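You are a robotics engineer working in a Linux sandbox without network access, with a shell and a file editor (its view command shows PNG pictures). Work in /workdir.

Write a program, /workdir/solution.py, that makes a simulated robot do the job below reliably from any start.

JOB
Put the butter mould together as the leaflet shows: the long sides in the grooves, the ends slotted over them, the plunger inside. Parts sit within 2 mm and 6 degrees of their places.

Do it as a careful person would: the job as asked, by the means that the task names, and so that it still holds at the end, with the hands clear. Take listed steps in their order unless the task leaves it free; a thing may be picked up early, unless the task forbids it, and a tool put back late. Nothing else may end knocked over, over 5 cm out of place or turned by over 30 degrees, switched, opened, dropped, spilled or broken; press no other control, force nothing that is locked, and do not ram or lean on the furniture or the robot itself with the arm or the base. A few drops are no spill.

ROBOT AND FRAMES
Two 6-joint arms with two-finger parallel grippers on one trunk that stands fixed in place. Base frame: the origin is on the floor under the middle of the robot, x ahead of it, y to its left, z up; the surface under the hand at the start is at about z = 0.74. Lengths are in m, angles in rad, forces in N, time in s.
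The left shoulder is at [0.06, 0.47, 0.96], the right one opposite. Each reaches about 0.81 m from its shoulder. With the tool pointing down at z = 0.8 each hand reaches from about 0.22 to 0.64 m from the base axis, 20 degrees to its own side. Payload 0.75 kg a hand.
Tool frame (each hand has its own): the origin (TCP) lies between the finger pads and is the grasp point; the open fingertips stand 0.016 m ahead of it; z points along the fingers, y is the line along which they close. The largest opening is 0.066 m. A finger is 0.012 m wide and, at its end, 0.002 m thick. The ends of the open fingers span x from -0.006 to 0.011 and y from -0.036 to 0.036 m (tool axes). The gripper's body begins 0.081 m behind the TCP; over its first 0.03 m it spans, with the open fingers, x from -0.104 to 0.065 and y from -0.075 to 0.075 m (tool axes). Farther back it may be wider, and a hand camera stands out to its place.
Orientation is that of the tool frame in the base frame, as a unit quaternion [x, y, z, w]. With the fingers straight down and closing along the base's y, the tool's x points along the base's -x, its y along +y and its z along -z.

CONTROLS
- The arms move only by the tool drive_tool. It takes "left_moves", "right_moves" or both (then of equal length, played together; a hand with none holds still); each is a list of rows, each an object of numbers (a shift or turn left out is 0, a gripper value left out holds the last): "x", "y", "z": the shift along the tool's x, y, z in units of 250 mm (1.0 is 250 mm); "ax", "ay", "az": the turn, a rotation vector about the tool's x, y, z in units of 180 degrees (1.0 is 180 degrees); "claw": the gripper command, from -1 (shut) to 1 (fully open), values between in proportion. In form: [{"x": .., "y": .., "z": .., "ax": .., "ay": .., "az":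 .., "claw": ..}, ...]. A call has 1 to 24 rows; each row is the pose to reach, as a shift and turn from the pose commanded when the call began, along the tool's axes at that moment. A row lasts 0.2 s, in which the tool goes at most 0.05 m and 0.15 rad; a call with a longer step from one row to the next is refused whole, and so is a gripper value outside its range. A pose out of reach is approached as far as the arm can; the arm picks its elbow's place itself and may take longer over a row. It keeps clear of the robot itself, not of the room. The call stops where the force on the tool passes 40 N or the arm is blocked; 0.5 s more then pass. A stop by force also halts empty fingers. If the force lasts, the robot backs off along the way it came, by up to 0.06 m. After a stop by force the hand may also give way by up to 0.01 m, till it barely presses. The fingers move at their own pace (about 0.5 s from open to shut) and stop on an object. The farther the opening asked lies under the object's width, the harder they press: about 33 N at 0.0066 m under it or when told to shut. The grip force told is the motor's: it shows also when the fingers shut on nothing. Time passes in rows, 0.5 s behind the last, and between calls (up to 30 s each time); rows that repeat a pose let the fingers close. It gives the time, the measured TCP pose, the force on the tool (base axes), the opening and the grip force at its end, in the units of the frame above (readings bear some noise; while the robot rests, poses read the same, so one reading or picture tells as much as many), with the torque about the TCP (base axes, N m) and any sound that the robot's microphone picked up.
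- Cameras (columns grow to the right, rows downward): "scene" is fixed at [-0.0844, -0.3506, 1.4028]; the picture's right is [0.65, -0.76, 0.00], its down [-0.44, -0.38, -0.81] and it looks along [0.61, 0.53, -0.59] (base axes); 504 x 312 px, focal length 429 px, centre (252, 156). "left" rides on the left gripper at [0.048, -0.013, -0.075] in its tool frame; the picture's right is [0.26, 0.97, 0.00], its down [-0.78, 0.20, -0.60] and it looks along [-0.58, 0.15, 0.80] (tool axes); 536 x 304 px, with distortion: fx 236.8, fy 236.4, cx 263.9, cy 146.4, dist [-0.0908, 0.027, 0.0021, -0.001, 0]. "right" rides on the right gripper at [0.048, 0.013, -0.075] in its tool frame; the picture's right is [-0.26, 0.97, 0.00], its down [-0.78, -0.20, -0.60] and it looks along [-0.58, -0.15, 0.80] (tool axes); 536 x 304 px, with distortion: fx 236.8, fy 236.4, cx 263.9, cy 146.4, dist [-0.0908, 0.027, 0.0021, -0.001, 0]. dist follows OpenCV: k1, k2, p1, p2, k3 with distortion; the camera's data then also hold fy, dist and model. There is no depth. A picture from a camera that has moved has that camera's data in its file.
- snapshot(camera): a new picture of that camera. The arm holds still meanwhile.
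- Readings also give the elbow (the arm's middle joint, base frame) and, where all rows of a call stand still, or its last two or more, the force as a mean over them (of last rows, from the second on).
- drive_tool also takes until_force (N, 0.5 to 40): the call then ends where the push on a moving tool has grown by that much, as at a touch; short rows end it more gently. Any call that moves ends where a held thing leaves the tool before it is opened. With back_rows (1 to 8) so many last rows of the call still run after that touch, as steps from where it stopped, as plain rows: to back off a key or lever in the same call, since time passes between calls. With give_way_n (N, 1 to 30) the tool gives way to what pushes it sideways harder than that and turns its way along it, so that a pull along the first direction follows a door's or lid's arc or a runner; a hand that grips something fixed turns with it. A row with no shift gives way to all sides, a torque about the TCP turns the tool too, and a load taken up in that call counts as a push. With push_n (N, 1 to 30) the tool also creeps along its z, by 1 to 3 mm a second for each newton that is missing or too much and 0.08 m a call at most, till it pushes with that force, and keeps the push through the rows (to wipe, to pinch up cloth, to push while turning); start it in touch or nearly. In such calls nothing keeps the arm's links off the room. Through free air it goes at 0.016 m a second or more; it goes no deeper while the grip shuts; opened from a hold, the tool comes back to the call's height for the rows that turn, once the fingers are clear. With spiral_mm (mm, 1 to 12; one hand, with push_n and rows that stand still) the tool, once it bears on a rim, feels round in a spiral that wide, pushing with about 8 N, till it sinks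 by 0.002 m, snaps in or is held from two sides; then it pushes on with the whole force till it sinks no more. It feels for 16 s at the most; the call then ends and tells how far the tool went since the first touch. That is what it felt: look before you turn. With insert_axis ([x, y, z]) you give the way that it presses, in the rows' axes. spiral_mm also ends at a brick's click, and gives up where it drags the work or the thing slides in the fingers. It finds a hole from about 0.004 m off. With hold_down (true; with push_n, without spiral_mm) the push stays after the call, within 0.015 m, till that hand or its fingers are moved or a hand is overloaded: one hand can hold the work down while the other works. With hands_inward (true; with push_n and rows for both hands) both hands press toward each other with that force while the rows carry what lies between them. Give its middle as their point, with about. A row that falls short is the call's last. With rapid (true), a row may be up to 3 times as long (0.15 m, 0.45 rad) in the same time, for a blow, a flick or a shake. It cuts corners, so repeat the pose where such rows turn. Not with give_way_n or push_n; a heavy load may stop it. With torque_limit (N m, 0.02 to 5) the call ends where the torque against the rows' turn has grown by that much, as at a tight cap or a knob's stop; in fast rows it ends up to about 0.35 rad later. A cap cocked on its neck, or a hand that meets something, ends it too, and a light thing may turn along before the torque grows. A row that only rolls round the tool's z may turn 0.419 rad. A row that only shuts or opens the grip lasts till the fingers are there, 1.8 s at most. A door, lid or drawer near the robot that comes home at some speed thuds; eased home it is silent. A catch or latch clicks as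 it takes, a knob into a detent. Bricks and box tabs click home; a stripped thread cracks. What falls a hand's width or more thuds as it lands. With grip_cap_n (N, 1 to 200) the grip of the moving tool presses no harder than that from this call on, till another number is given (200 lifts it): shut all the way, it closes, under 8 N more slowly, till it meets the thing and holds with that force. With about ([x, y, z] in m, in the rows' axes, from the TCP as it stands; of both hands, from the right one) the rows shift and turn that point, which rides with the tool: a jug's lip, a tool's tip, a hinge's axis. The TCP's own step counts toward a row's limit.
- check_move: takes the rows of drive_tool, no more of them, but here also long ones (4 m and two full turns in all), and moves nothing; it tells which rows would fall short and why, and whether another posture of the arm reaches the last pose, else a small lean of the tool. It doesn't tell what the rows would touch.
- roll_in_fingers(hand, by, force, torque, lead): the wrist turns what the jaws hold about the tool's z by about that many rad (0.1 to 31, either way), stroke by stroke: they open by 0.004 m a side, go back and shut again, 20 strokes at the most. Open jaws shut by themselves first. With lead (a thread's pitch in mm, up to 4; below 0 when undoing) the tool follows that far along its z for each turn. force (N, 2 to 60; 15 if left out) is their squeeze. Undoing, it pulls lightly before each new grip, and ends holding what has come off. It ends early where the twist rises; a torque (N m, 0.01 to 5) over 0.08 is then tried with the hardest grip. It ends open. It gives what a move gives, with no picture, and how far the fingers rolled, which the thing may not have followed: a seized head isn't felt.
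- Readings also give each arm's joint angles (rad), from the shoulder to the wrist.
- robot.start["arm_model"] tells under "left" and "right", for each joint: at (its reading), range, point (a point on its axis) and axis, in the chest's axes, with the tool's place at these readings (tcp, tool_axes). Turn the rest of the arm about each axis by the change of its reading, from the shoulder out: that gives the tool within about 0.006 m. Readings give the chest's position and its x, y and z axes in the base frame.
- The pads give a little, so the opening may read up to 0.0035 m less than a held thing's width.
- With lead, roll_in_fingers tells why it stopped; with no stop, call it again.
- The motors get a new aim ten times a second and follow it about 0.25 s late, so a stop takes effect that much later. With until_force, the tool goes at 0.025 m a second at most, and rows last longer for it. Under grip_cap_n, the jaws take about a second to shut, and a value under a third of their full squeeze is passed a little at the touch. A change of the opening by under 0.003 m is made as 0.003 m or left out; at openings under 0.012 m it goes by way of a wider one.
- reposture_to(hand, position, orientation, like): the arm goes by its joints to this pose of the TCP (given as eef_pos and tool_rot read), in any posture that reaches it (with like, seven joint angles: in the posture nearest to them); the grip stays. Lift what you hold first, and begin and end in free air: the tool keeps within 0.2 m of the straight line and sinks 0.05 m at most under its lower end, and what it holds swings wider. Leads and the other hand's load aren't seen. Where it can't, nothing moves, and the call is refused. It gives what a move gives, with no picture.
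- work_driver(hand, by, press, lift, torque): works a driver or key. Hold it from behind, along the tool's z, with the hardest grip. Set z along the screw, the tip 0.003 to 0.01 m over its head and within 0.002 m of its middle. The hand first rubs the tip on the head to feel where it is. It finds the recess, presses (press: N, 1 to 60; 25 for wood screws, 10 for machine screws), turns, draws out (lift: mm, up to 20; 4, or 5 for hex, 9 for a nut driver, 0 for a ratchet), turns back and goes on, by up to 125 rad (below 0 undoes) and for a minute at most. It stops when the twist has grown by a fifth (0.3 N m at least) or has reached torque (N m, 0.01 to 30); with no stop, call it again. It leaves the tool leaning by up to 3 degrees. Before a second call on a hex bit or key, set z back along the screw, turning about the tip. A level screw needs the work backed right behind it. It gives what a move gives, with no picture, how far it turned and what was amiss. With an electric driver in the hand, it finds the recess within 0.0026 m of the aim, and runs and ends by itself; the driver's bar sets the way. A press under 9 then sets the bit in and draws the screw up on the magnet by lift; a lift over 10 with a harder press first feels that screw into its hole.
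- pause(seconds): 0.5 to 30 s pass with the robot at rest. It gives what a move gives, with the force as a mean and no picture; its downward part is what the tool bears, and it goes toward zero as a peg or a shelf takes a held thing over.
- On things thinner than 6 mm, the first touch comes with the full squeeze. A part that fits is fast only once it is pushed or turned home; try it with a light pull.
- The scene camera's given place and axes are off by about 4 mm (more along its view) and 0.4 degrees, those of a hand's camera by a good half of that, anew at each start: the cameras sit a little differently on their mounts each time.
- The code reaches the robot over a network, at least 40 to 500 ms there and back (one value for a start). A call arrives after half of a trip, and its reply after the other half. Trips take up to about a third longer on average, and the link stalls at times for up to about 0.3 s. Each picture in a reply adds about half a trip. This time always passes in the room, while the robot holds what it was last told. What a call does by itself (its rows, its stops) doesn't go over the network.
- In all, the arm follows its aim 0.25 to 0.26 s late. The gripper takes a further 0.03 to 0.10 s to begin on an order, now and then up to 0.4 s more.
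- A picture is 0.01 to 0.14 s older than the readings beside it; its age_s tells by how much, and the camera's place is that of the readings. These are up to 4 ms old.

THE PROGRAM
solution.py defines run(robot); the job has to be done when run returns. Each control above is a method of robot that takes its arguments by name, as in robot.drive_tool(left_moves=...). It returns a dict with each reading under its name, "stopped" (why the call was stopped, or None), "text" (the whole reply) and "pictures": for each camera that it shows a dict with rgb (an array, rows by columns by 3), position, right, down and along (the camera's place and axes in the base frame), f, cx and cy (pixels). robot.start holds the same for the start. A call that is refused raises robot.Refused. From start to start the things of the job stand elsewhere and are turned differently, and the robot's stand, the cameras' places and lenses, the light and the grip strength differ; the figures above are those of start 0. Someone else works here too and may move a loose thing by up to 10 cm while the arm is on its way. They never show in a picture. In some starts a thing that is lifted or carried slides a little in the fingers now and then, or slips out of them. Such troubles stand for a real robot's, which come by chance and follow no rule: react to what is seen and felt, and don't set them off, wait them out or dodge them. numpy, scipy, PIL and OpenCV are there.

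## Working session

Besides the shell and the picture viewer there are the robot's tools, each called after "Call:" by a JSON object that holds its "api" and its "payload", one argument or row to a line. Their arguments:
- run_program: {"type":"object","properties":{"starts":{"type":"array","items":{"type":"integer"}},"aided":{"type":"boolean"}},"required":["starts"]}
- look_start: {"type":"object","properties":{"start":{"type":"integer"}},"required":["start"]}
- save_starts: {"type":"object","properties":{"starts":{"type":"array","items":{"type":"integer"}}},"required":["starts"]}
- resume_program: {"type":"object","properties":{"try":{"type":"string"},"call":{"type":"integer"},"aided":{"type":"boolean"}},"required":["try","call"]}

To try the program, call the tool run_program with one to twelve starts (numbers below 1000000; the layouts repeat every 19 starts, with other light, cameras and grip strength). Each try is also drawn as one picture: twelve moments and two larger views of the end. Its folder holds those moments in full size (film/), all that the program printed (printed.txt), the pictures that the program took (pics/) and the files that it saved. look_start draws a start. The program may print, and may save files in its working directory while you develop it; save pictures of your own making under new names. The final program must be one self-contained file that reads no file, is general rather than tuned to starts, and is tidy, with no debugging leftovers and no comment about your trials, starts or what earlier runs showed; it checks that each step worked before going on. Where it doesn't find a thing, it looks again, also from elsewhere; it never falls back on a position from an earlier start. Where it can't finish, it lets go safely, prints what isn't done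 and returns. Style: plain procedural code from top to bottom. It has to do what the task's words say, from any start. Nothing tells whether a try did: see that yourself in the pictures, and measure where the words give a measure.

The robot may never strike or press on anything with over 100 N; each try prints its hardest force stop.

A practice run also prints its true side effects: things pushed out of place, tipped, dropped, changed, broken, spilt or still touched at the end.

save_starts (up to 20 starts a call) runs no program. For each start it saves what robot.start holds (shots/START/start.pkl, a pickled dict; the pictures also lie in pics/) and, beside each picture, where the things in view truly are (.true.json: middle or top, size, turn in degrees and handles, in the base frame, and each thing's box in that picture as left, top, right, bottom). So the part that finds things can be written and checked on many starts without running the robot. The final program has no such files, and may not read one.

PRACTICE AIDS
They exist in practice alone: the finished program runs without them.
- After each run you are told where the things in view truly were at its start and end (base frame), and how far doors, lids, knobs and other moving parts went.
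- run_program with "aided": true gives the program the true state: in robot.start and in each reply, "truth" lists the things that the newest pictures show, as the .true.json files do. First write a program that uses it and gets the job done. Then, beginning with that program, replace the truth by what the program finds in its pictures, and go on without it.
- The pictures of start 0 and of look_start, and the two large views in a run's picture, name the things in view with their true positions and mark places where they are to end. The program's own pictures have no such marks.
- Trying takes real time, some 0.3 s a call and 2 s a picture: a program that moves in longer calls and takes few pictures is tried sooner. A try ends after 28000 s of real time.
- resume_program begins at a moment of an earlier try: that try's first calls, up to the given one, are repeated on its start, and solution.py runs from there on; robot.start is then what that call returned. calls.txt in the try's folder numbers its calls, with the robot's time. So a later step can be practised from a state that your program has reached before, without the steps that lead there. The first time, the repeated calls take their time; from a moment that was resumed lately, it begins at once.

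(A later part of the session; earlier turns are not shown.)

```bash
cd /workdir && cat src/p1.py src/p2.py
```

```text
"""Puts the butter mould together: long sides, ends, plunger.

The parts are found by colour and then measured by fitting their edges in the hand cameras' pictures. The same
measurements calibrate the arms. The left hand does all the fitting; what it can't reach is brought to it first.
Poses are 4x4 matrices in the robot's base frame. A part's frame has its origin in the middle of its underside,
x along its length and z up.
"""
from itertools import combinations, product

import cv2
import numpy as np
from numpy.linalg import inv, norm
from scipy.spatial import cKDTree
from scipy.spatial.transform import Rotation

MM = 0.001
DEG = np.pi / 180
TABLE_Z = 0.74


# ---------------------------------------------------------------- poses

def shift(x=0.0, y=0.0, z=0.0):
    pose = np.eye(4)
    pose[:3, 3] = x, y, z
    return pose


def turn(axis, angle):
    i, j = {"x": (1, 2), "y": (2, 0), "z": (0, 1)}[axis]
    pose = np.eye(4)
    pose[i, i] = pose[j, j] = np.cos(angle)
    pose[j, i] = np.sin(angle)
    pose[i, j] = -pose[j, i]
    return pose


def from_vector(vector):
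    """The pose of a shift and a rotation vector."""
    pose = shift(*vector[:3])
    pose[:3, :3] = Rotation.from_rotvec(vector[3:]).as_matrix()
    return pose


def to_vector(pose):
    return np.r_[pose[:3, 3], Rotation.from_matrix(pose[:3, :3]).as_rotvec()]


def carry(pose, points):
    return points @ pose[:3, :3].T + pose[:3, 3]


def on_table(x, y, yaw):
    return shift(x, y, TABLE_Z) @ turn("z", yaw)


def yaw_of(pose):
    return np.arctan2(pose[1, 0], pose[0, 0])


def wrap(angle, period=2 * np.pi):
    return (angle + period / 2) % period - period / 2


def apart(a, b):
    """Distance and angle between two poses."""
    vector = to_vector(inv(a) @ b)
    return norm(vector[:3]), norm(vector[3:])


def spread_of(*deviations):
    return np.diag(np.square(np.hstack(deviations)))


HALF_TURN = turn("z", np.pi)
ACROSS = turn("z", np.pi / 2)
POINT_DOWN = turn("x", np.pi)


# ---------------------------------------------------------------- shapes of the things

TABLE, WOOD, BLOCK, GROOVE = range(4)
THICK = 10 * MM
BASE_TOP = 22 * MM
GROOVE_Y, GROOVE_WIDTH, GROOVE_LENGTH, GROOVE_DEPTH = 33.1 * MM, 11.1 * MM, 152.5 * MM, 7 * MM
NOTCH_X = 55 * MM
LONG_LENGTH, LONG_HEIGHT = 149.6 * MM, 60 * MM
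END_LENGTH, END_HEIGHT = 112 * MM, 52.6 * MM
PLUNGER_LENGTH, PLUNGER_WIDTH, STEM, KNOB = 99 * MM, 55 * MM, 18 * MM, 29 * MM
RACK_Y, RACK_FLOOR = 28 * MM, 8 * MM


def box(x0, x1, y0, y1, z0, z1):
    return np.array([[x0, y0, z0], [x1, y1, z1]])


def corners(block):
    return np.array([[x, y, z] for x in block[:, 0] for y in block[:, 1] for z in block[:, 2]])


def box_edges(block):
    points = corners(block)
    return [(points[i], points[i + step]) for step in (1, 2, 4) for i in range(8) if not i & step]


def make_shape(edges, boxes, stuff):
    """A shape is points along its edges, for fitting, and boxes of some stuff, for what hides what."""
    points, tangents = [], []
    for a, b in edges:
        count = int(norm(b - a) / (MM if abs(norm(b - a) - THICK) < MM else 2 * MM))
        points += [a + (b - a) * i / count for i in range(1, count)]
        tangents += [(b - a) / norm(b - a)] * max(count - 1, 0)
    return {"points": np.array(points), "tangents": np.array(tangents), "boxes": np.array(boxes),
            "stuff": np.array(stuff)}


def join(*parts):
    """One shape out of (shape, pose) pairs that stand square to each other."""
    return {"points": np.vstack([carry(pose, shape["points"]) for shape, pose in parts]),
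            "tangents": np.vstack([shape["tangents"] @ pose[:3, :3].T for shape, pose in parts]),
            "boxes": np.vstack([np.sort(carry(pose, shape["boxes"]), axis=1) for shape, pose in parts]),
            "stuff": np.concatenate([shape["stuff"] for shape, _ in parts])}


def middle_of(shape):
    return (shape["boxes"][:, 0].min(0) + shape["boxes"][:, 1].max(0)) / 2


def heights(shape, pose):
    return carry(pose, np.vstack([corners(block) for block in shape["boxes"]]))[:, 2]


def resting(shape, turned, height=0.0):
    """The shape's pose when it is turned like this, with its middle over the origin and its foot at the height."""
    return shift(*-carry(turned, middle_of(shape))[:2], height - heights(shape, turned).min()) @ turned


def board_shape(length, height, notch_x, notches_up):
    """A board on its edge, with two chamfered notches."""
    half, gap, lead, floor, neck = length / 2, 5.55 * MM, 7.2 * MM, height - 26.8 * MM, height - 3 * MM
    outline = [(-half, 0), (half, 0), (half, height)]
    for x in (notch_x, -notch_x):
        outline += [(x + lead, height), (x + gap, neck), (x + gap, floor), (x - gap, floor), (x - gap, neck),
                    (x - lead, height)]
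    outline = np.array(outline + [(-half, height)])
    faces = [np.insert(outline, 1, y, axis=1) for y in (-THICK / 2, THICK / 2)]
    edges = [pair for face in faces for pair in zip(face, np.roll(face, 1, axis=0))] + list(zip(*faces))
    spans = [(-half, half, floor)]
    for side, top in ((gap, neck), (lead, height)):
        spans += [(-half, -notch_x - side, top), (side - notch_x, notch_x - side, top), (notch_x + side, half, top)]
    boxes = [box(x0, x1, -THICK / 2, THICK / 2, 0, top) for x0, x1, top in spans]
    shape = make_shape(edges, boxes, [WOOD] * len(boxes))
    return shape if notches_up else join((shape, shift(z=height) @ turn("x", np.pi)))


def base_shape(open_grooves):
    slab = box(-94.3 * MM, 94.3 * MM, -66.8 * MM, 66.8 * MM, 0, BASE_TOP)
    grooves = [box(-GROOVE_LENGTH / 2, GROOVE_LENGTH / 2, y - GROOVE_WIDTH / 2, y + GROOVE_WIDTH / 2,
                   BASE_TOP - MM, BASE_TOP + 0.02 * MM) for y in open_grooves]
    rims = [(a, b) for groove in grooves for a, b in box_edges(groove) if min(a[2], b[2]) > BASE_TOP]
    return make_shape(box_edges(slab) + rims, [slab] + grooves, [WOOD] + [GROOVE] * len(grooves))


def plunger_shape():
    plate = box(-PLUNGER_LENGTH / 2, PLUNGER_LENGTH / 2, -PLUNGER_WIDTH / 2, PLUNGER_WIDTH / 2, 0, THICK)
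    boxes = [plate]
    for radius, z0, z1 in ((STEM / 2, THICK, 67 * MM), (KNOB / 2, 67 * MM, 85 * MM)):
        for a, b in ((0.97, 0.35), (0.73, 0.73), (0.35, 0.97)):
            boxes.append(box(-a * radius, a * radius, -b * radius, b * radius, z0, z1))
    return make_shape(box_edges(plate), boxes, [WOOD] * len(boxes))


def block_shape():
    slab = box(-45 * MM, 45 * MM, -50 * MM, 50 * MM, 0, 20 * MM)
    return make_shape(box_edges(slab), [slab], [BLOCK])


SHAPES = {"long": board_shape(LONG_LENGTH, LONG_HEIGHT, NOTCH_X, True),
          "end": board_shape(END_LENGTH, END_HEIGHT, 33.5 * MM, False),
          "plunger": plunger_shape(),
          "block": block_shape()}

# The plunger's knob, a short cylinder with a domed top, as points on its surface.
KNOB_PROFILE = [(15, 66)] + [(15 * np.cos(angle), 79 + 8.5 * np.sin(angle)) for angle in np.arange(0, 80, 10) * DEG]
KNOB_POINTS = MM * np.array([(radius * np.cos(angle), radius * np.sin(angle), z)
                             for radius, z in KNOB_PROFILE for angle in np.arange(0, 360, 7.5) * DEG])

# One finger as convex hulls in the tool frame, y counted outward from its pad.
FINGER = [MM * np.array(hull) for hull in (
    [(8.3, 0.2, 16.6), (-1.9, 0.1, 15.7), (6, 2, 16), (-5.8, 2.5, 15.9), (-25.2, 6.6, -48.9), (16.4, 23, -28.5),
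     (2.8, 25.8, -24.8), (11.2, 1.3, -22.6)],
    [(17.3, 3.8, -43.8), (25, 6, -45), (27, 7, -52), (-5.6, 7.3, -45.9), (14, 25, -33), (18.1, 25, -34.2),
     (26.9, 25.8, -46.6), (27.2, 26, -52.4), (-13.5, 24.8, -38.4)],
    [(27, 7, -52), (27.7, 25.6, -53.3), (10.4, 3.2, -73.8), (12.5, 29.2, -65.3), (-24.6, 6.3, -50.5),
     (-7.3, 1.5, -71.4)])]
FINGERTIP = 16 * MM
FINGER_POINTS = np.vstack([np.linspace(a, b, 12) for hull in FINGER for a, b in combinations(hull, 2)])
BODY_POINTS = np.vstack([np.linspace(a, b, 25) for a, b in
                         combinations(corners(MM * box(-104, 65, -75, 75, -111, -81)), 2)])


def hand_points(tool, opening):
    fingers = [(FINGER_POINTS + [0, opening / 2, 0]) * [1, side, 1] for side in (1, -1)]
    return carry(tool, np.vstack(fingers + [BODY_POINTS]))


def inside(points, bodies):
    """Which of the points lie in one of the (shape, pose) bodies."""
    hit = np.zeros(len(points), bool)
    for shape, pose in bodies:
        local = carry(inv(pose), points)[:, None]
        hit |= ((local > shape["boxes"][:, 0] - MM) & (local < shape["boxes"][:, 1] + MM)).all(2).any(1)
    return hit


def collides(points, bodies):
    return points[:, 2].min() < TABLE_Z - 2 * MM or inside(points, bodies).any()


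# ---------------------------------------------------------------- pictures

def camera_pose(picture):
    pose = shift(*picture["position"])
    pose[:3, :3] = Rotation.from_matrix(np.array([picture[k] for k in ("right", "down", "along")]).T).as_matrix()
    return pose


def make_view(picture):
    """The picture without distortion, with its colours sorted into table, wood and draining block."""
    rgb = np.asarray(picture["rgb"], np.float32)
    focal, centre = picture["f"], np.array([picture["cx"], picture["cy"]]) - 0.5
    valid = np.ones(rgb.shape[:2], np.float32)
    if "dist" in picture:
        pad = np.array([32, 16])
        old = np.array([[focal, 0, centre[0]], [0, picture["fy"], centre[1]], [0, 0, 1]])
        centre = centre + pad
        new = np.array([[focal, 0, centre[0]], [0, focal, centre[1]], [0, 0, 1]])
        size = (rgb.shape[1] + 2 * int(pad[0]), rgb.shape[0] + 2 * int(pad[1]))
        maps = cv2.initUndistortRectifyMap(old, np.array(picture["dist"], float), None, new, size, cv2.CV_32FC1)
        rgb = np.clip(cv2.remap(rgb, *maps, cv2.INTER_CUBIC, borderMode=cv2.BORDER_REPLICATE), 0, 255)
        valid = cv2.remap(valid, *maps, cv2.INTER_NEAREST)
    smooth = cv2.GaussianBlur(rgb, (0, 0), 0.8) + 4
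    red, green, blue = smooth.transpose(2, 0, 1)
    greenish = (green ** 2 > 1.25 * red * blue) & (green > 0.92 * red) & (green > 50)
    table = np.median(smooth[greenish], axis=0) if greenish.sum() > 300 else np.array([112.0, 126.0, 98.0])
    level = np.log(smooth / table).astype(np.float32)
    light, warm, yellow = level.mean(2), level[..., 0] - level[..., 1], level[..., 1] - level[..., 2]
    block = (warm > 0.38) & (warm - 0.6 * yellow > 0.42) & (light < -0.25)
    soft = np.log((cv2.GaussianBlur(rgb, (0, 0), 0.6) + 20) / (table + 16))
    return {"focal": focal, "centre": centre, "valid": valid > 0, "light": light,
            "table": (abs(warm) < 0.11) & (yellow > -0.13) & (light > -1.0),
            "wood": (warm > 0.2) & (yellow > 0.03) & (light > -1.3) & ~block,
            "block": block,
            "linear": ((cv2.GaussianBlur(rgb, (0, 0), 0.5) / table) ** 2.2).astype(np.float32),
            "tones": np.dstack([soft.mean(2), 2.5 * (soft[..., 0] - soft[..., 1]),
                                soft[..., 1] - soft[..., 2]]).astype(np.float32)}


def project(view, points):
    return view["focal"] * points[..., :2] / np.maximum(points[..., 2:], 4 * MM) + view["centre"]


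def rays_of(view, pixels):
    return np.c_[(pixels - view["centre"]) / view["focal"], np.ones(len(pixels))]


def grow(mask, pixels):
    kernel = cv2.getStructuringElement(cv2.MORPH_ELLIPSE, (2 * pixels + 1,) * 2)
    return cv2.dilate(mask.astype(np.uint8), kernel) > 0


def fill_hull(canvas, pixels, value):
    hull = cv2.convexHull(np.round(np.clip(pixels, -4000, 4000) * 8).astype(np.int32))
    cv2.fillConvexPoly(canvas, hull, int(value), shift=3)


def draw_fingers(view, tool, opening, hulls=FINGER):
    """Where the fingers are in the picture; tool is in the camera's frame."""
    canvas = np.zeros(view["valid"].shape, np.uint8)
    for hull in hulls:
        for side in (1, -1):
            fill_hull(canvas, project(view, carry(tool, (hull + [0, opening / 2, 0]) * [1, side, 1])), 1)
    return canvas > 0


def hide_fingers(view, tool, opening, margin=4):
    plain = (view["wood"] & (view["light"] > -0.9)) | (view["table"] & (view["light"] > -0.5))
    fingers = grow(draw_fingers(view, tool, opening), margin) & ~plain
    view["valid"] = view["valid"] & ~grow(cv2.morphologyEx(fingers.astype(np.uint8), cv2.MORPH_OPEN, None), 1)


def find_camera_offset(view, mount, opening):
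    """How far the camera sits off its given place, across its view, from where the fingertips show."""
    dark = cv2.GaussianBlur(np.clip((-0.75 - view["light"]) * 4, -1, 1), (0, 0), 0.7)
    tips = np.arange(dark.shape[0])[:, None] < 0.62 * dark.shape[0]
    near = grow(draw_fingers(view, inv(mount), opening, FINGER[:1]), 25) & tips & view["valid"]

    def misfit(offset):
        mask = draw_fingers(view, inv(mount @ shift(*offset)), opening, FINGER[:2])
        rim = near & grow(~mask, 7)
        return 3 * (norm(offset) / MM) ** 2 + dark[rim & grow(mask, 7) & ~mask].sum() - dark[rim & mask].sum()

    best = np.zeros(2)
    for step, count in ((MM, 6), (0.25 * MM, 3)):
        best = min((best + step * (np.array(cell) - count) for cell in np.ndindex((2 * count + 1,) * 2)), key=misfit)
    return best


def draw_shape(view, shape, pose):
    """The shape's stuff in each pixel; pose is in the camera's frame."""
    canvas = np.zeros(view["valid"].shape, np.uint8)
    for i in np.argsort(shape["stuff"] != BLOCK, kind="stable"):
        points = carry(pose, corners(shape["boxes"][i]))
        if points[:, 2].min() > 10 * MM:
            fill_hull(canvas, project(view, points), shape["stuff"][i])
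    return canvas


def knob_outline(view, pose):
    """The plunger as a shape whose only edge is its knob's outline in this view."""
    pixels = project(view, carry(pose, KNOB_POINTS)).astype(np.float32)
    ring = KNOB_POINTS[cv2.convexHull(pixels, returnPoints=False)[:, 0]]
    tangents = np.roll(ring, -1, axis=0) - np.roll(ring, 1, axis=0)
    return {"points": ring, "tangents": tangents / norm(tangents, axis=1, keepdims=True),
            "boxes": SHAPES["plunger"]["boxes"][:1], "stuff": np.array([WOOD])}


def cast(rays, bodies):
    """Depth, stuff and face of what each ray of the camera meets first among the (shape, pose) bodies."""
    depth, stuff, face = np.full(len(rays), 9.0), np.full(len(rays), TABLE), np.zeros(len(rays), int)
    rows = np.arange(len(rays))
    for number, (shape, pose) in enumerate(bodies):
        way = rays @ pose[:3, :3]
        way[abs(way) < 1e-9] = 1e-9
        steps = (shape["boxes"] - inv(pose)[:3, 3])[:, :, None] / way
        enter, leave = np.minimum(steps[:, 0], steps[:, 1]), np.maximum(steps[:, 0], steps[:, 1]).min(2)
        reach = enter.max(2)
        reach[(reach > leave) | (reach < 0)] = 9.0
        first = reach.argmin(0)
        closer = reach[first, rows] < depth
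        depth[closer] = reach[first, rows][closer]
        stuff[closer] = shape["stuff"][first][closer]
        face[closer] = 1 + 3 * number + enter[first, rows].argmax(1)[closer]
    return depth, stuff, face


# ---------------------------------------------------------------- fitting a shape's edges

# How light, warmth and yellowness change across an edge from one stuff to another.
TONES = {TABLE: np.array([0, 0, 0]), WOOD: np.array([0, 1, 0.2]), BLOCK: np.array([-0.8, 1.1, 0]),
         GROOVE: np.array([-1.2, 0.7, -0.2])}


def edge_normals(view, points, tangents):
    along = project(view, points + 0.1 * MM * tangents) - project(view, points)
    length = norm(along, axis=1)
    return along[:, ::-1] * [1, -1] / (length[:, None] + 1e-12), length * 20


def visible_edges(view, shape, pose, others):
    """The edge points that show, the change of tone expected across each (0 if unknown) and their weights."""
    points = carry(pose, shape["points"])
    pixels = project(view, points)
    height, width = view["valid"].shape
    chosen = np.flatnonzero((points[:, 2] > 0.02) & (pixels > 1).all(1) & (pixels < [width - 2, height - 2]).all(1))
    column, row = np.round(pixels[chosen]).astype(int).T
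    chosen = chosen[~grow(~view["valid"], 2)[row, column]]
    bodies = [(shape, pose)] + others
    chosen = chosen[cast(rays_of(view, pixels[chosen]), bodies)[0] > points[chosen, 2] - 0.7 * MM]
    normals, spacing = edge_normals(view, points[chosen], shape["tangents"][chosen] @ pose[:3, :3].T)
    beside = [cast(rays_of(view, pixels[chosen] + step * normals), bodies) for step in (-3, -0.4, 0.4, 3)]
    stuff, face = np.array([hit[1] for hit in beside]), np.array([hit[2] for hit in beside])
    tones = np.array([TONES[k] for k in range(4)])
    change = tones[stuff[2]] - tones[stuff[1]]
    change /= norm(change, axis=1, keepdims=True) + 1e-9
    outline = stuff[1] != stuff[2]
    crowded = (stuff[0] != stuff[1]) | (stuff[2] != stuff[3])
    creased = (face[0] != face[1]) | (face[2] != face[3])
    weights = np.minimum(spacing / 3, 1) * np.where(outline, 1, 0.5)
    weights *= np.select([crowded | (creased & ~outline), creased], [0.15, 0.35], 1)
    weights *= np.where((stuff[1] == WOOD) | (stuff[2] == WOOD), 1, 0.4)
    return chosen, change, weights


def match_edges(view, pixels, normals, change, reach):
    """How far along its normal each edge point finds an edge in the picture, and how clear that edge is."""
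    steps = np.arange(-reach - 3.5, reach + 3.6, 0.5)
    line = pixels[:, None] + steps[:, None] * normals[:, None]
    sideways = normals[:, None, ::-1] * [1, -1]

    def profile(image):
        spots = [(line + k * sideways).astype(np.float32) for k in (-1, 0, 1)]
        return sum(cv2.remap(image, s[..., 0], s[..., 1], cv2.INTER_LINEAR, borderMode=cv2.BORDER_REPLICATE)
                   for s in spots) / 3

    tones = profile(view["tones"])
    slope = np.roll(tones, -2, 1) - np.roll(tones, 2, 1)
    signed = (slope * change[:, None]).sum(2)
    strength = np.where(change.any(1)[:, None], signed, norm(slope, axis=2))
    strength[profile((~view["valid"]).astype(np.float32)) > 0] = 0
    peaks = (strength >= np.roll(strength, 1, 1)) & (strength > np.roll(strength, -1, 1)) & (abs(steps) <= reach)
    merit = peaks * np.clip(strength, 0, 0.35) * np.exp(-0.5 * (steps / (0.7 * reach)) ** 2)
    rows, best = np.arange(len(pixels)), np.clip(merit.argmax(1), 7, len(steps) - 8)
    # The place itself comes from linear light, in which blur doesn't shift an edge.
    window = best[:, None] + np.arange(-4, 5)
    colours = profile(view["linear"])[rows[:, None], window]
    rise = np.maximum((np.diff(colours, axis=1) * (colours[:, -1:] - colours[:, :1])).sum(2), 0) + 1e-12
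    offset = (rise * (steps[window[:, 1:]] - 0.25)).sum(1) / rise.sum(1)
    return offset, np.clip((strength[rows, best] - 0.04) / 0.1, 0, 1) * (merit.max(1) > 0)


def fit_edges(view, shape, guess, spread, others, reaches=(10, 10, 7, 5, 4, 3, 2.5), start=None):
    """Fits the shape's pose in the camera's frame. spread is the guess's covariance, in the shape's own axes.
    In the result, "match" is the share of edges that agree; in "even" short edges count as much as long ones."""
    pose, prior = guess if start is None else start, inv(spread)
    for step, reach in enumerate(reaches):
        if step % 2 == 0:
            chosen, change, weights = visible_edges(view, shape, pose, others)
            if weights.sum() < 3:
                return {"pose": guess, "support": 0.0, "match": 0.0, "even": 0.0, "spread": spread}
        local = shape["points"][chosen]
        pixels = project(view, carry(pose, local))
        normals, _ = edge_normals(view, carry(pose, local), shape["tangents"][chosen] @ pose[:3, :3].T)
        offset, clear = match_edges(view, pixels, normals, change, reach)
        found = pixels + offset[:, None] * normals
        for _ in range(3):
            points = carry(pose, local)
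            error = ((project(view, points) - found) * normals).sum(1)
            pull = np.c_[normals, -(normals * points[:, :2]).sum(1) / points[:, 2]] * view["focal"] / points[:, 2:]
            pull = pull @ pose[:3, :3]
            jacobian = np.c_[pull, np.cross(local, pull)]
            trust = weights * clear / (1 + (error / (0.22 * reach)) ** 2)
            information = jacobian.T @ (jacobian * trust[:, None]) + prior
            gradient = jacobian.T @ (trust * error) + prior @ to_vector(inv(guess) @ pose)
            pose = pose @ from_vector(-np.linalg.solve(information, gradient))
    agrees = weights * (clear > 0.3) * (abs(error) < np.maximum(1, 0.45 * MM * view["focal"] / points[:, 2]))
    outline = weights * np.where(change.any(1), 1, 0.3)
    direction = abs(shape["tangents"][chosen]).argmax(1)
    even = outline / (np.bincount(direction, outline)[direction] + 5)
    return {"pose": pose, "support": agrees.sum(), "spread": inv(information),
            "match": np.average(agrees > 0, weights=outline), "even": np.average(agrees > 0, weights=even)}


# ---------------------------------------------------------------- finding a shape by its colours

def colour_evidence(view, others):
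    """Per stuff, how much each pixel speaks for it. Known wood tells nothing; a known block counts as table."""
    drawn = np.array([draw_shape(view, shape, pose) for shape, pose in others] + [np.zeros_like(view["valid"])])
    usable, backdrop = view["valid"] & np.isin(drawn, (TABLE, BLOCK)).all(0), (drawn == BLOCK).any(0)
    table, wood, block = (mask * usable.astype(np.float32) for mask in (
        view["table"] | (backdrop & ~view["wood"]), view["wood"], view["block"] & ~backdrop))
    pale = usable * (view["light"] > 0.1) * (1 - wood) * (1 - table)
    dark = usable * (view["light"] < -0.6) * (1 - table)
    return {TABLE: 0.6 * table - wood - block, WOOD: wood - table - pale - 0.4 * block,
            BLOCK: block + 0.3 * (dark - block) - table - pale - 0.4 * wood, GROOVE: dark - table - pale}


def slide_shape(view, evidence, shape, pose, reach):
    """Slides the shape's outline over the picture; gives the best score (1 at most) and its shift in pixels."""
    drawn = draw_shape(view, shape, pose)
    if not drawn.any():
        return -1.0, np.zeros(2)
    border = int(np.clip(7 * MM * view["focal"] / pose[2, 3], 2, 9))
    x, y, width, height = cv2.boundingRect(drawn)
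    x, y = x - border, y - border
    width, height = width + 2 * border, height + 2 * border
    drawn = np.pad(drawn, border)[y + border:y + border + height, x + border:x + border + width]
    total, pad = 0, reach + border
    for stuff, image in evidence.items():
        stencil = (grow(drawn, border) & (drawn == TABLE) if stuff == TABLE else drawn == stuff).astype(np.float32)
        if stencil.any():
            area = np.pad(image.astype(np.float32), pad)[y + border:, x + border:]
            total = total + cv2.matchTemplate(area[:height + 2 * reach, :width + 2 * reach], stencil, cv2.TM_CCORR)
    _, best, _, place = cv2.minMaxLoc(total)
    return best / (0.6 * grow(drawn, border).sum() + 0.4 * np.count_nonzero(drawn)), np.array(place) - reach


def drop_to_height(view, camera, pixels, height):
    rays = rays_of(view, np.atleast_2d(pixels)) @ camera[:3, :3].T
    return camera[:3, 3] + rays * ((height - camera[2, 3]) / np.minimum(rays[:, 2], -0.05))[:, None]


def search_near(view, camera, evidence, shape, seed, yaws, reach):
    """The best (score, pose) of the shape, resting like seed and turned by one of the yaws, near the seed."""
    middle, best = carry(seed, middle_of(shape)), (-1.0, seed)
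    for yaw in yaws:
        pose = shift(*middle) @ turn("z", yaw) @ shift(*-middle) @ seed
        score, moved = slide_shape(view, evidence, shape, inv(camera) @ pose, reach)
        if score > best[0]:
            pixel = project(view, carry(inv(camera), middle)) + moved
            best = (score, shift(*drop_to_height(view, camera, pixel, middle[2])[0] - middle) @ pose)
    return best


def search_table(view, camera, shape, others, rest=np.eye(4)):
    """Likely poses of the shape anywhere on the table, the best first. rest is how it lies there."""
    evidence = colour_evidence(view, others)
    things = (evidence[WOOD] > 0.5) | (evidence[BLOCK] > 0.5)
    things = cv2.morphologyEx(things.astype(np.uint8), cv2.MORPH_OPEN, np.ones((2, 2)))
    rows, columns = np.nonzero(things & grow(view["table"], 6))
    spots = drop_to_height(view, camera, np.c_[columns, rows], TABLE_Z + 0.02)[:, :2]
    spots = spots[(spots > [0.18, -0.6]).all(1) & (spots < [0.85, 0.9]).all(1)]
    seeds = []
    while len(spots) > 15 and len(seeds) < 24:
        sample = spots[::len(spots) // 200 + 1]
        near = norm(sample[:, None] - spots, axis=2) < 0.06
        seeds.append(spots[near[near.sum(1).argmax()]].mean(0))
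        spots = spots[norm(spots - seeds[-1], axis=1) > 0.07]
    found = []
    for x, y in seeds:
        seed = on_table(x, y, 0) @ rest
        scale = view["focal"] / norm(seed[:3, 3] - camera[:3, 3])
        found.append(search_near(view, camera, evidence, shape, seed, np.arange(0, 360, 15) * DEG,
                                 int(0.06 * scale) + 2) + (scale,))
    found = sorted(found, key=lambda item: -item[0])[:4]
    found = [search_near(view, camera, evidence, shape, pose, np.arange(-12, 13, 4) * DEG, int(0.015 * scale) + 2)
             for _, pose, scale in found]
    return sorted(found, key=lambda item: -item[0])


# ---------------------------------------------------------------- finding a shape by its edges, where colour fails

def stray_edges(view, others, count=8):
    """For each of so many directions, how near each pixel is to an edge of wood that nothing known accounts for."""
    across, down = (cv2.Sobel(view["tones"], cv2.CV_32F, *order) / 8 for order in ((1, 0), (0, 1)))
    doubled, known = ((across + 1j * down) ** 2).sum(2), ~view["valid"]
    for i, (shape, pose) in enumerate(others):
        chosen = visible_edges(view, shape, pose, others[:i] + others[i + 1:])[0]
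        column, row = np.round(project(view, carry(pose, shape["points"][chosen]))).astype(int).T
        known[row, column] = True
    weak = (abs(doubled) < 0.025 ** 2) | grow(known, 2) | ~grow(view["wood"], 2)
    blanks = [weak | (abs(wrap(np.angle(doubled) - 2 * np.pi * i / count)) > 0.6) for i in range(count)]
    gaps = np.array([cv2.distanceTransform(blank.astype(np.uint8), cv2.DIST_L2, 3) for blank in blanks])
    return np.exp(-np.minimum(gaps, 20) ** 2 / 8)


def scan_edges(view, camera, shape, others, rests, point):
    """Likely poses of the shape around the point, lying in one of these ways, the best first."""
    nearness, steps, found = stray_edges(view, others), np.arange(-110, 111, 5) * MM, []
    spots = np.array([(point[0] + x, point[1] + y, TABLE_Z) for x, y in product(steps, steps)])
    for rest, yaw in product(rests, np.arange(0, 360, 10) * DEG):
        turned = turn("z", yaw) @ rest
        pose = inv(camera) @ on_table(*point[:2], 0) @ turned
        points = carry(pose, shape["points"])
        shown = np.flatnonzero(cast(points / points[:, 2:], [(shape, pose)])[0] > points[:, 2] - 0.7 * MM)[::5]
        normals, weights = edge_normals(view, points[shown], shape["tangents"][shown] @ pose[:3, :3].T)
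        direction = np.round(np.arctan2(*normals.T[::-1]) * len(nearness) / np.pi).astype(int) % len(nearness)
        outline = carry(turned, shape["points"][shown]) @ camera[:3, :3]
        pixels = np.round(project(view, carry(inv(camera), spots)[:, None] + outline)).astype(int)
        column, row = np.clip(pixels, 0, np.array(nearness.shape[:0:-1]) - 1).transpose(2, 0, 1)
        scores = nearness[direction, row, column] @ weights / weights.sum()
        found.append((scores.max(), shift(*spots[scores.argmax()]) @ turned))
    return sorted(found, key=lambda item: -item[0])
```

```bash
cd /workdir && sed -n 1,330p src/p3.py
```

```text
# ---------------------------------------------------------------- the arms

SHOULDER = {"left": np.array([0.06, 0.47, 0.96]), "right": np.array([0.06, -0.47, 0.96])}
UPPER_ARM, FOREARM, HAND = 0.30594, 0.3, 0.2
REACH, WIDEST = 0.59, 66 * MM
TRAVEL_Z = 0.92

# What an arm's readings are off by: each joint's fixed offset, each joint's play (which changes with the posture),
# and the camera's mount. The last six belong to the thing that the arm is measuring itself against.
OFFSET, PLAY, MOUNT, ANCHOR = (slice(i, i + 6) for i in (0, 6, 12, 18))
PLAY_SPREAD = np.array([4, 4, 4, 5, 5, 5]) * 0.001


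def tool_at(hand, joints):
    return (shift(*SHOULDER[hand]) @ turn("z", joints[0]) @ turn("y", joints[1]) @ shift(z=UPPER_ARM)
            @ turn("y", joints[2]) @ shift(z=FOREARM) @ turn("z", joints[3]) @ turn("y", joints[4])
            @ turn("z", joints[5]) @ shift(z=HAND))


def wrist_of(hand, tool):
    return tool[:3, 3] - HAND * tool[:3, 2] - SHOULDER[hand]


def joints_for(hand, tool, reach=0.605):
    """The joint angles for a tool pose; one that is too far out is drawn in level."""
    x, y, z = wrist_of(hand, tool)
    out = min(np.hypot(x, y), np.sqrt(reach ** 2 - z ** 2))
    elbow = np.arccos((out ** 2 + z ** 2 - UPPER_ARM ** 2 - FOREARM ** 2) / (2 * UPPER_ARM * FOREARM))
    shoulder = np.arctan2(out, z) - np.arctan2(FOREARM * np.sin(elbow), UPPER_ARM + FOREARM * np.cos(elbow))
    waist = np.arctan2(y, x)
    rest = inv(turn("z", waist) @ turn("y", shoulder + elbow)) @ tool
    return np.r_[waist, shoulder, elbow, Rotation.from_matrix(rest[:3, :3]).as_euler("ZYZ")]


def read_tool(reply, hand):
    tool = shift(*reply[hand + "_eef_pos"])
    tool[:3, :3] = Rotation.from_quat(reply[hand + "_tool_rot"]).as_matrix()
    return tool


def home_of(robot, hand):
    """A pose up and back on the hand's own side, out of the scene camera's way."""
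    shoulder = SHOULDER[hand]
    camera_outside = robot.start["pictures"]["scene"]["position"][1] / shoulder[1] > 1
    swing = -80 * DEG * np.sign(shoulder[1]) * camera_outside
    return shift(*shoulder) @ turn("z", swing) @ shift(0.27, 0, 0.04) @ HALF_TURN @ POINT_DOWN


def make_arm(robot, hand):
    picture, tool = robot.start["pictures"][hand], read_tool(robot.start, hand)
    joints, opening = joints_for(hand, tool), robot.start[hand + "_grip_width"]
    mount, errors = inv(tool) @ camera_pose(picture), np.zeros(24)
    errors[MOUNT][:2] = find_camera_offset(make_view(picture), mount, opening)
    spread = spread_of([2.5 * DEG] * 6, PLAY_SPREAD, [0.8 * MM, 0.8 * MM, 2 * MM], [0.25 * DEG] * 3, [1] * 6)
    return {"robot": robot, "hand": hand, "mount": mount, "opening": opening, "joints": joints, "goal": joints,
            "aim": joints, "side": np.zeros(6), "trim": np.zeros(6), "miss": np.zeros(6),
            "errors": errors, "spread": spread, "anchor": None, "seen_at": joints, "home": home_of(robot, hand)}


def play_kept(arm, joints):
    """How much of the play in the last picture is still there at these joint angles."""
    return np.exp(-norm(joints - arm["seen_at"]) / 0.6)


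def reading_error(arm, joints):
    return arm["errors"][OFFSET] + play_kept(arm, joints) * arm["errors"][PLAY]


def true_tool(arm, which="joints"):
    """Where the tool truly is or, for "goal", where it was last sent."""
    return tool_at(arm["hand"], arm[which] + reading_error(arm, arm[which]))


def true_mount(arm):
    return arm["mount"] @ from_vector(arm["errors"][MOUNT])


def true_camera(arm):
    return true_tool(arm) @ true_mount(arm)


def goal_for(arm, tool):
    """What the joints have to read for the tool to truly be at this pose."""
    joints = joints_for(arm["hand"], tool, REACH + 3 * MM)
    return joints - reading_error(arm, joints - reading_error(arm, joints))


def trailing(arm, joints):
    """By how much the command has to lead the joints: gravity's sag, and friction against the last motion."""
    out = norm(wrist_of(arm["hand"], tool_at(arm["hand"], joints))[:2])
    sag = np.array([0, -43 * out, -9, 0, 0, 0])
    friction = np.array([4, 25 * out, 7, 2.5, 2.5, 4.5])
    return 0.001 * (sag + friction * arm["side"]) + arm["trim"]


def take_readings(arm, reply):
    arm["joints"] = joints_for(arm["hand"], read_tool(reply, arm["hand"]))
    arm["opening"] = reply[arm["hand"] + "_grip_width"]
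    if reply["stopped"]:
        arm["goal"] = arm["aim"] = arm["joints"]
        raise RuntimeError(f"the {arm['hand']} arm was stopped: {reply['stopped']}")


def drive(arm, goals, opening=None):
    """Leads the joints through the goals, one row each, or more where the step is long."""
    hand, aims = arm["hand"], [arm["aim"]]
    for goal in goals:
        arm["side"] = np.where(abs(goal - arm["goal"]) > 0.0002, np.sign(goal - arm["goal"]), arm["side"])
        arm["goal"] = goal
        last, aim = aims[-1], goal + trailing(arm, goal)
        distance, angle = apart(tool_at(hand, last), tool_at(hand, aim))
        count = int(max(distance / 0.035, angle / 0.11, abs(aim - last).max() / 0.12)) + 1
        aims += list(np.linspace(last, aim, count + 1)[1:])
    grip = {} if opening is None else {"claw": float(2 * opening / WIDEST - 1)}
    for first in range(1, len(aims), 24):
        origin = inv(tool_at(hand, arm["aim"]))
        steps = [to_vector(origin @ tool_at(hand, aim)) / np.repeat([0.25, np.pi], 3) for aim in aims[first:][:24]]
        rows = [dict(zip(("x", "y", "z", "ax", "ay", "az"), step.tolist()), **grip) for step in steps]
        reply = arm["robot"].drive_tool(**{hand + "_moves": rows})
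        arm["aim"] = aims[first + len(rows) - 1]
        take_readings(arm, reply)


def straight(arm, start, end, step):
    """Goals along the straight line between two tool poses."""
    vector = to_vector(inv(start) @ end)
    count = int(max(norm(vector[:3]), 0.1 * norm(vector[3:])) / step) + 1
    return [goal_for(arm, start @ from_vector(vector * i / count)) for i in range(1, count + 1)]


def move(arm, *tools, step=15 * MM):
    """Takes the tool through these poses on straight lines."""
    poses = (true_tool(arm, "goal"),) + tools
    drive(arm, [goal for start, end in zip(poses, tools) for goal in straight(arm, start, end, step)])


def raised(tool, height):
    return shift(z=max(height - tool[2, 3], 0)) @ tool


def travel(arm, tool, opening=None):
    """Up, across over everything on the table, and down to the pose."""
    start, over = true_tool(arm, "goal"), raised(tool, TRAVEL_Z)
    up = straight(arm, start, raised(start, TRAVEL_Z), 25 * MM)
    drive(arm, up + [goal_for(arm, over)] + straight(arm, over, tool, 25 * MM), opening)


def settle(arm, tool, back=(0, 0, 25 * MM), swing=1.0):
    """Comes to the pose from so far back with every joint moving, always the same way, so that friction acts
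    the same. At full swing the run-up begins about 15 mm aside."""
    goal = goal_for(arm, tool)
    run_up = goal_for(arm, shift(*back) @ tool) - goal + swing * np.array([20, 9, -20, 25, 15, 30]) * 0.001
    arm["trim"] = np.clip(arm["trim"] + 0.35 * arm["miss"], -0.03, 0.03)
    drive(arm, [goal + run_up * share for share in (1, 1, 1, 0.8, 0.6, 0.45, 0.3, 0.2, 0.1, 0, 0, 0, 0)])
    arm["miss"] = goal - arm["joints"]


def set_fingers(arm, opening):
    """Opens or shuts the fingers with the arm's command left as it is."""
    rows = [{"claw": float(2 * opening / WIDEST - 1)}] * 3
    take_readings(arm, arm["robot"].drive_tool(**{arm["hand"] + "_moves": rows}))


def relax(arm, lift=0.0):
    """Takes the load off a hand that presses on something, without moving it more than by the lift."""
    arm["goal"], arm["side"] = arm["joints"], np.zeros(6)
    drive(arm, [goal_for(arm, shift(z=lift) @ true_tool(arm)) if lift else arm["joints"]])


def renew_aim(arm):
    """Sends the arm, in free air, to where it is already aimed, so that its command is known exactly again."""
    tool = tool_at(arm["hand"], arm["aim"])
    take_readings(arm, arm["robot"].reposture_to(hand=arm["hand"], position=tool[:3, 3].tolist(),
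                                                 orientation=Rotation.from_matrix(tool[:3, :3]).as_quat().tolist()))
    arm["trim"] = arm["miss"] = np.zeros(6)


def park(arm):
    if apart(true_tool(arm), arm["home"])[0] > 0.04:
        travel(arm, arm["home"])
        renew_aim(arm)


# ---------------------------------------------------------------- what is where

def make_things():
    """Each thing's pose is given in the frame of what it is on: the table (None), another thing or a camera.
    A part that is "astray" has fallen or is in the other hand, and may be at any height and tilt."""
    things = {name: {"kind": kind, "on": None, "pose": None} for name, kind in
              (("base", "base"), ("long rack", "block"), ("end rack", "block"), ("plunger", "plunger"))}
    for kind, (number, side) in product(("long", "end"), ((1, 1), (2, -1))):
        things[f"{kind} {number}"] = {"kind": kind, "on": kind + " rack", "pose": shift(0, side * RACK_Y, RACK_FLOOR)}
    return {name: dict(thing, astray=False, last_seen=None, tries=0, pinches=0) for name, thing in things.items()}


def pose_of(cell, name):
    thing = cell["things"][name]
    if thing["on"] in cell["arms"]:
        return true_camera(cell["arms"][thing["on"]]) @ thing["pose"]
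    return thing["pose"] if thing["on"] is None else pose_of(cell, thing["on"]) @ thing["pose"]


def things_on(cell, holder):
    return [name for name, thing in cell["things"].items() if thing["on"] == holder and thing["pose"] is not None]


def put_on(cell, name, holder, pose, astray=False):
    """Notes that the thing is at this pose now, on that holder."""
    if holder in cell["arms"]:
        pose = inv(true_camera(cell["arms"][holder])) @ pose
    elif holder:
        pose = inv(pose_of(cell, holder)) @ pose
    cell["things"][name].update(on=holder, pose=pose, astray=astray)
    drop_anchor(cell["arms"].values(), name)


def drop_anchor(arms, name):
    for arm in arms:
        if arm["anchor"] == name:
            arm["anchor"] = None


def forget(cell, name):
    """Notes that the thing has to be looked for."""
    thing = cell["things"][name]
    if cell["things"].get(thing["on"], thing)["pose"] is not None:
        thing["last_seen"] = pose_of(cell, name)
    thing.update(on=None, pose=None)


def lose(cell, name):
    """Gives up on a thing that doesn't show as expected: first on what stood on it, the next time on itself."""
    for part in things_on(cell, name) or [name]:
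        forget(cell, part)
    drop_anchor(cell["arms"].values(), name)
    raise RuntimeError(f"the {name} isn't as it was")


def is_part(thing):
    return thing["kind"] not in ("base", "block")


def lost_parts(cell):
    return [name for name, thing in cell["things"].items() if is_part(thing) and thing["pose"] is None]


def fallen_on_base(cell):
    """The fallen parts that lie where the mould is to be."""
    def in_mould(name):
        points = carry(inv(pose_of(cell, "base")) @ pose_of(cell, name), shape_of(cell, name)["points"])
        return (abs(points[:, :2]) < [80 * MM, 58 * MM]).all(1).any()

    return [name for name in things_on(cell, None) if cell["things"][name]["astray"] and in_mould(name)]


def shape_of(cell, name, without=None):
    """The thing's shape together with what stands on it."""
    kind = cell["things"][name]["kind"]
    load = [cell["things"][other] for other in things_on(cell, name) if other != without]
    if kind == "base":
        filled = [np.sign(thing["pose"][1, 3]) for thing in load if thing["kind"] == "long"]
        own = base_shape([side * GROOVE_Y for side in (1, -1) if side not in filled])
    else:
        own = SHAPES[kind]
    return join((own, np.eye(4)), *[(SHAPES[thing["kind"]], thing["pose"]) for thing in load])


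def bodies_around(cell, name, frame=np.eye(4)):
    """All else that is known, as (shape, pose in that frame)."""
    names = [other for holder in (None, "left", "right") for other in things_on(cell, holder) if other != name]
    return [(shape_of(cell, other, name), inv(frame) @ pose_of(cell, other)) for other in names]


def clearance(cell, name, pose):
    """How far the thing would be, at this pose, from all else that is known."""
    own = cKDTree(carry(pose, shape_of(cell, name)["points"][::5])[:, :2])
    return min((own.query(carry(body, shape["points"][::5])[:, :2])[0].min()
                for shape, body in bodies_around(cell, name)), default=1.0)


def other_arm(cell, arm):
    return cell["arms"]["right" if arm["hand"] == "left" else "left"]


# ---------------------------------------------------------------- looking

def take_view(cell, arm):
    picture = arm["robot"].snapshot(camera=arm["hand"])["pictures"][arm["hand"]]
    arm["joints"] = joints_for(arm["hand"], camera_pose(picture) @ inv(arm["mount"]))
    kept = np.ones(24)
    kept[PLAY] = play_kept(arm, arm["joints"])
    arm["errors"] *= kept
    arm["spread"] *= np.outer(kept, kept)
    arm["spread"][PLAY, PLAY] += spread_of(PLAY_SPREAD) * (1.1 - kept[PLAY] ** 2)
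    arm["seen_at"] = arm["joints"]
    view, other = make_view(picture), other_arm(cell, arm)
    hide_fingers(view, inv(true_mount(arm)), arm["opening"])
    if apart(true_tool(arm), true_tool(other))[0] < 0.18:
        hide_fingers(view, inv(true_camera(arm)) @ true_tool(other), other["opening"], 20)
    return view


def loosen(cell, arm, name, distance, angle):
    """Lets the arm's next measurements find the thing about that far from where it was."""
    if arm["anchor"] != name:
        arm["spread"][ANCHOR], arm["spread"][:, ANCHOR], arm["anchor"] = 0, 0, name
        arm["spread"][ANCHOR, ANCHOR] = spread_of(0, 0, 0.2 * MM, 0.05 * DEG, 0.05 * DEG, 0)
    free = cell["things"][name]["astray"]
    arm["spread"][ANCHOR, ANCHOR] += spread_of(distance, distance, free * distance, [free * angle] * 2, angle)


def expected_sight(arm, errors, pose):
    """The thing's pose in the camera's frame, given the arm's errors, and how it changes with each of them."""
    def sight(errors):
        tool = tool_at(arm["hand"], arm["joints"] + errors[OFFSET] + errors[PLAY])
        return inv(tool @ arm["mount"] @ from_vector(errors[MOUNT])) @ pose @ from_vector(errors[ANCHOR])

    seen = sight(errors)
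    return seen, np.array([to_vector(inv(seen) @ sight(errors + nudge)) for nudge in 1e-6 * np.eye(24)]).T / 1e-6


def calibrate(arm, thing, fit):
    """A Kalman update of the arm's errors and of the thing's pose from where the picture shows the thing."""
    errors = arm["errors"]
    for _ in range(3):
        seen, slope = expected_sight(arm, errors, thing["pose"])
        spread = slope @ arm["spread"] @ slope.T
        gain = arm["spread"] @ slope.T @ inv(spread)
```

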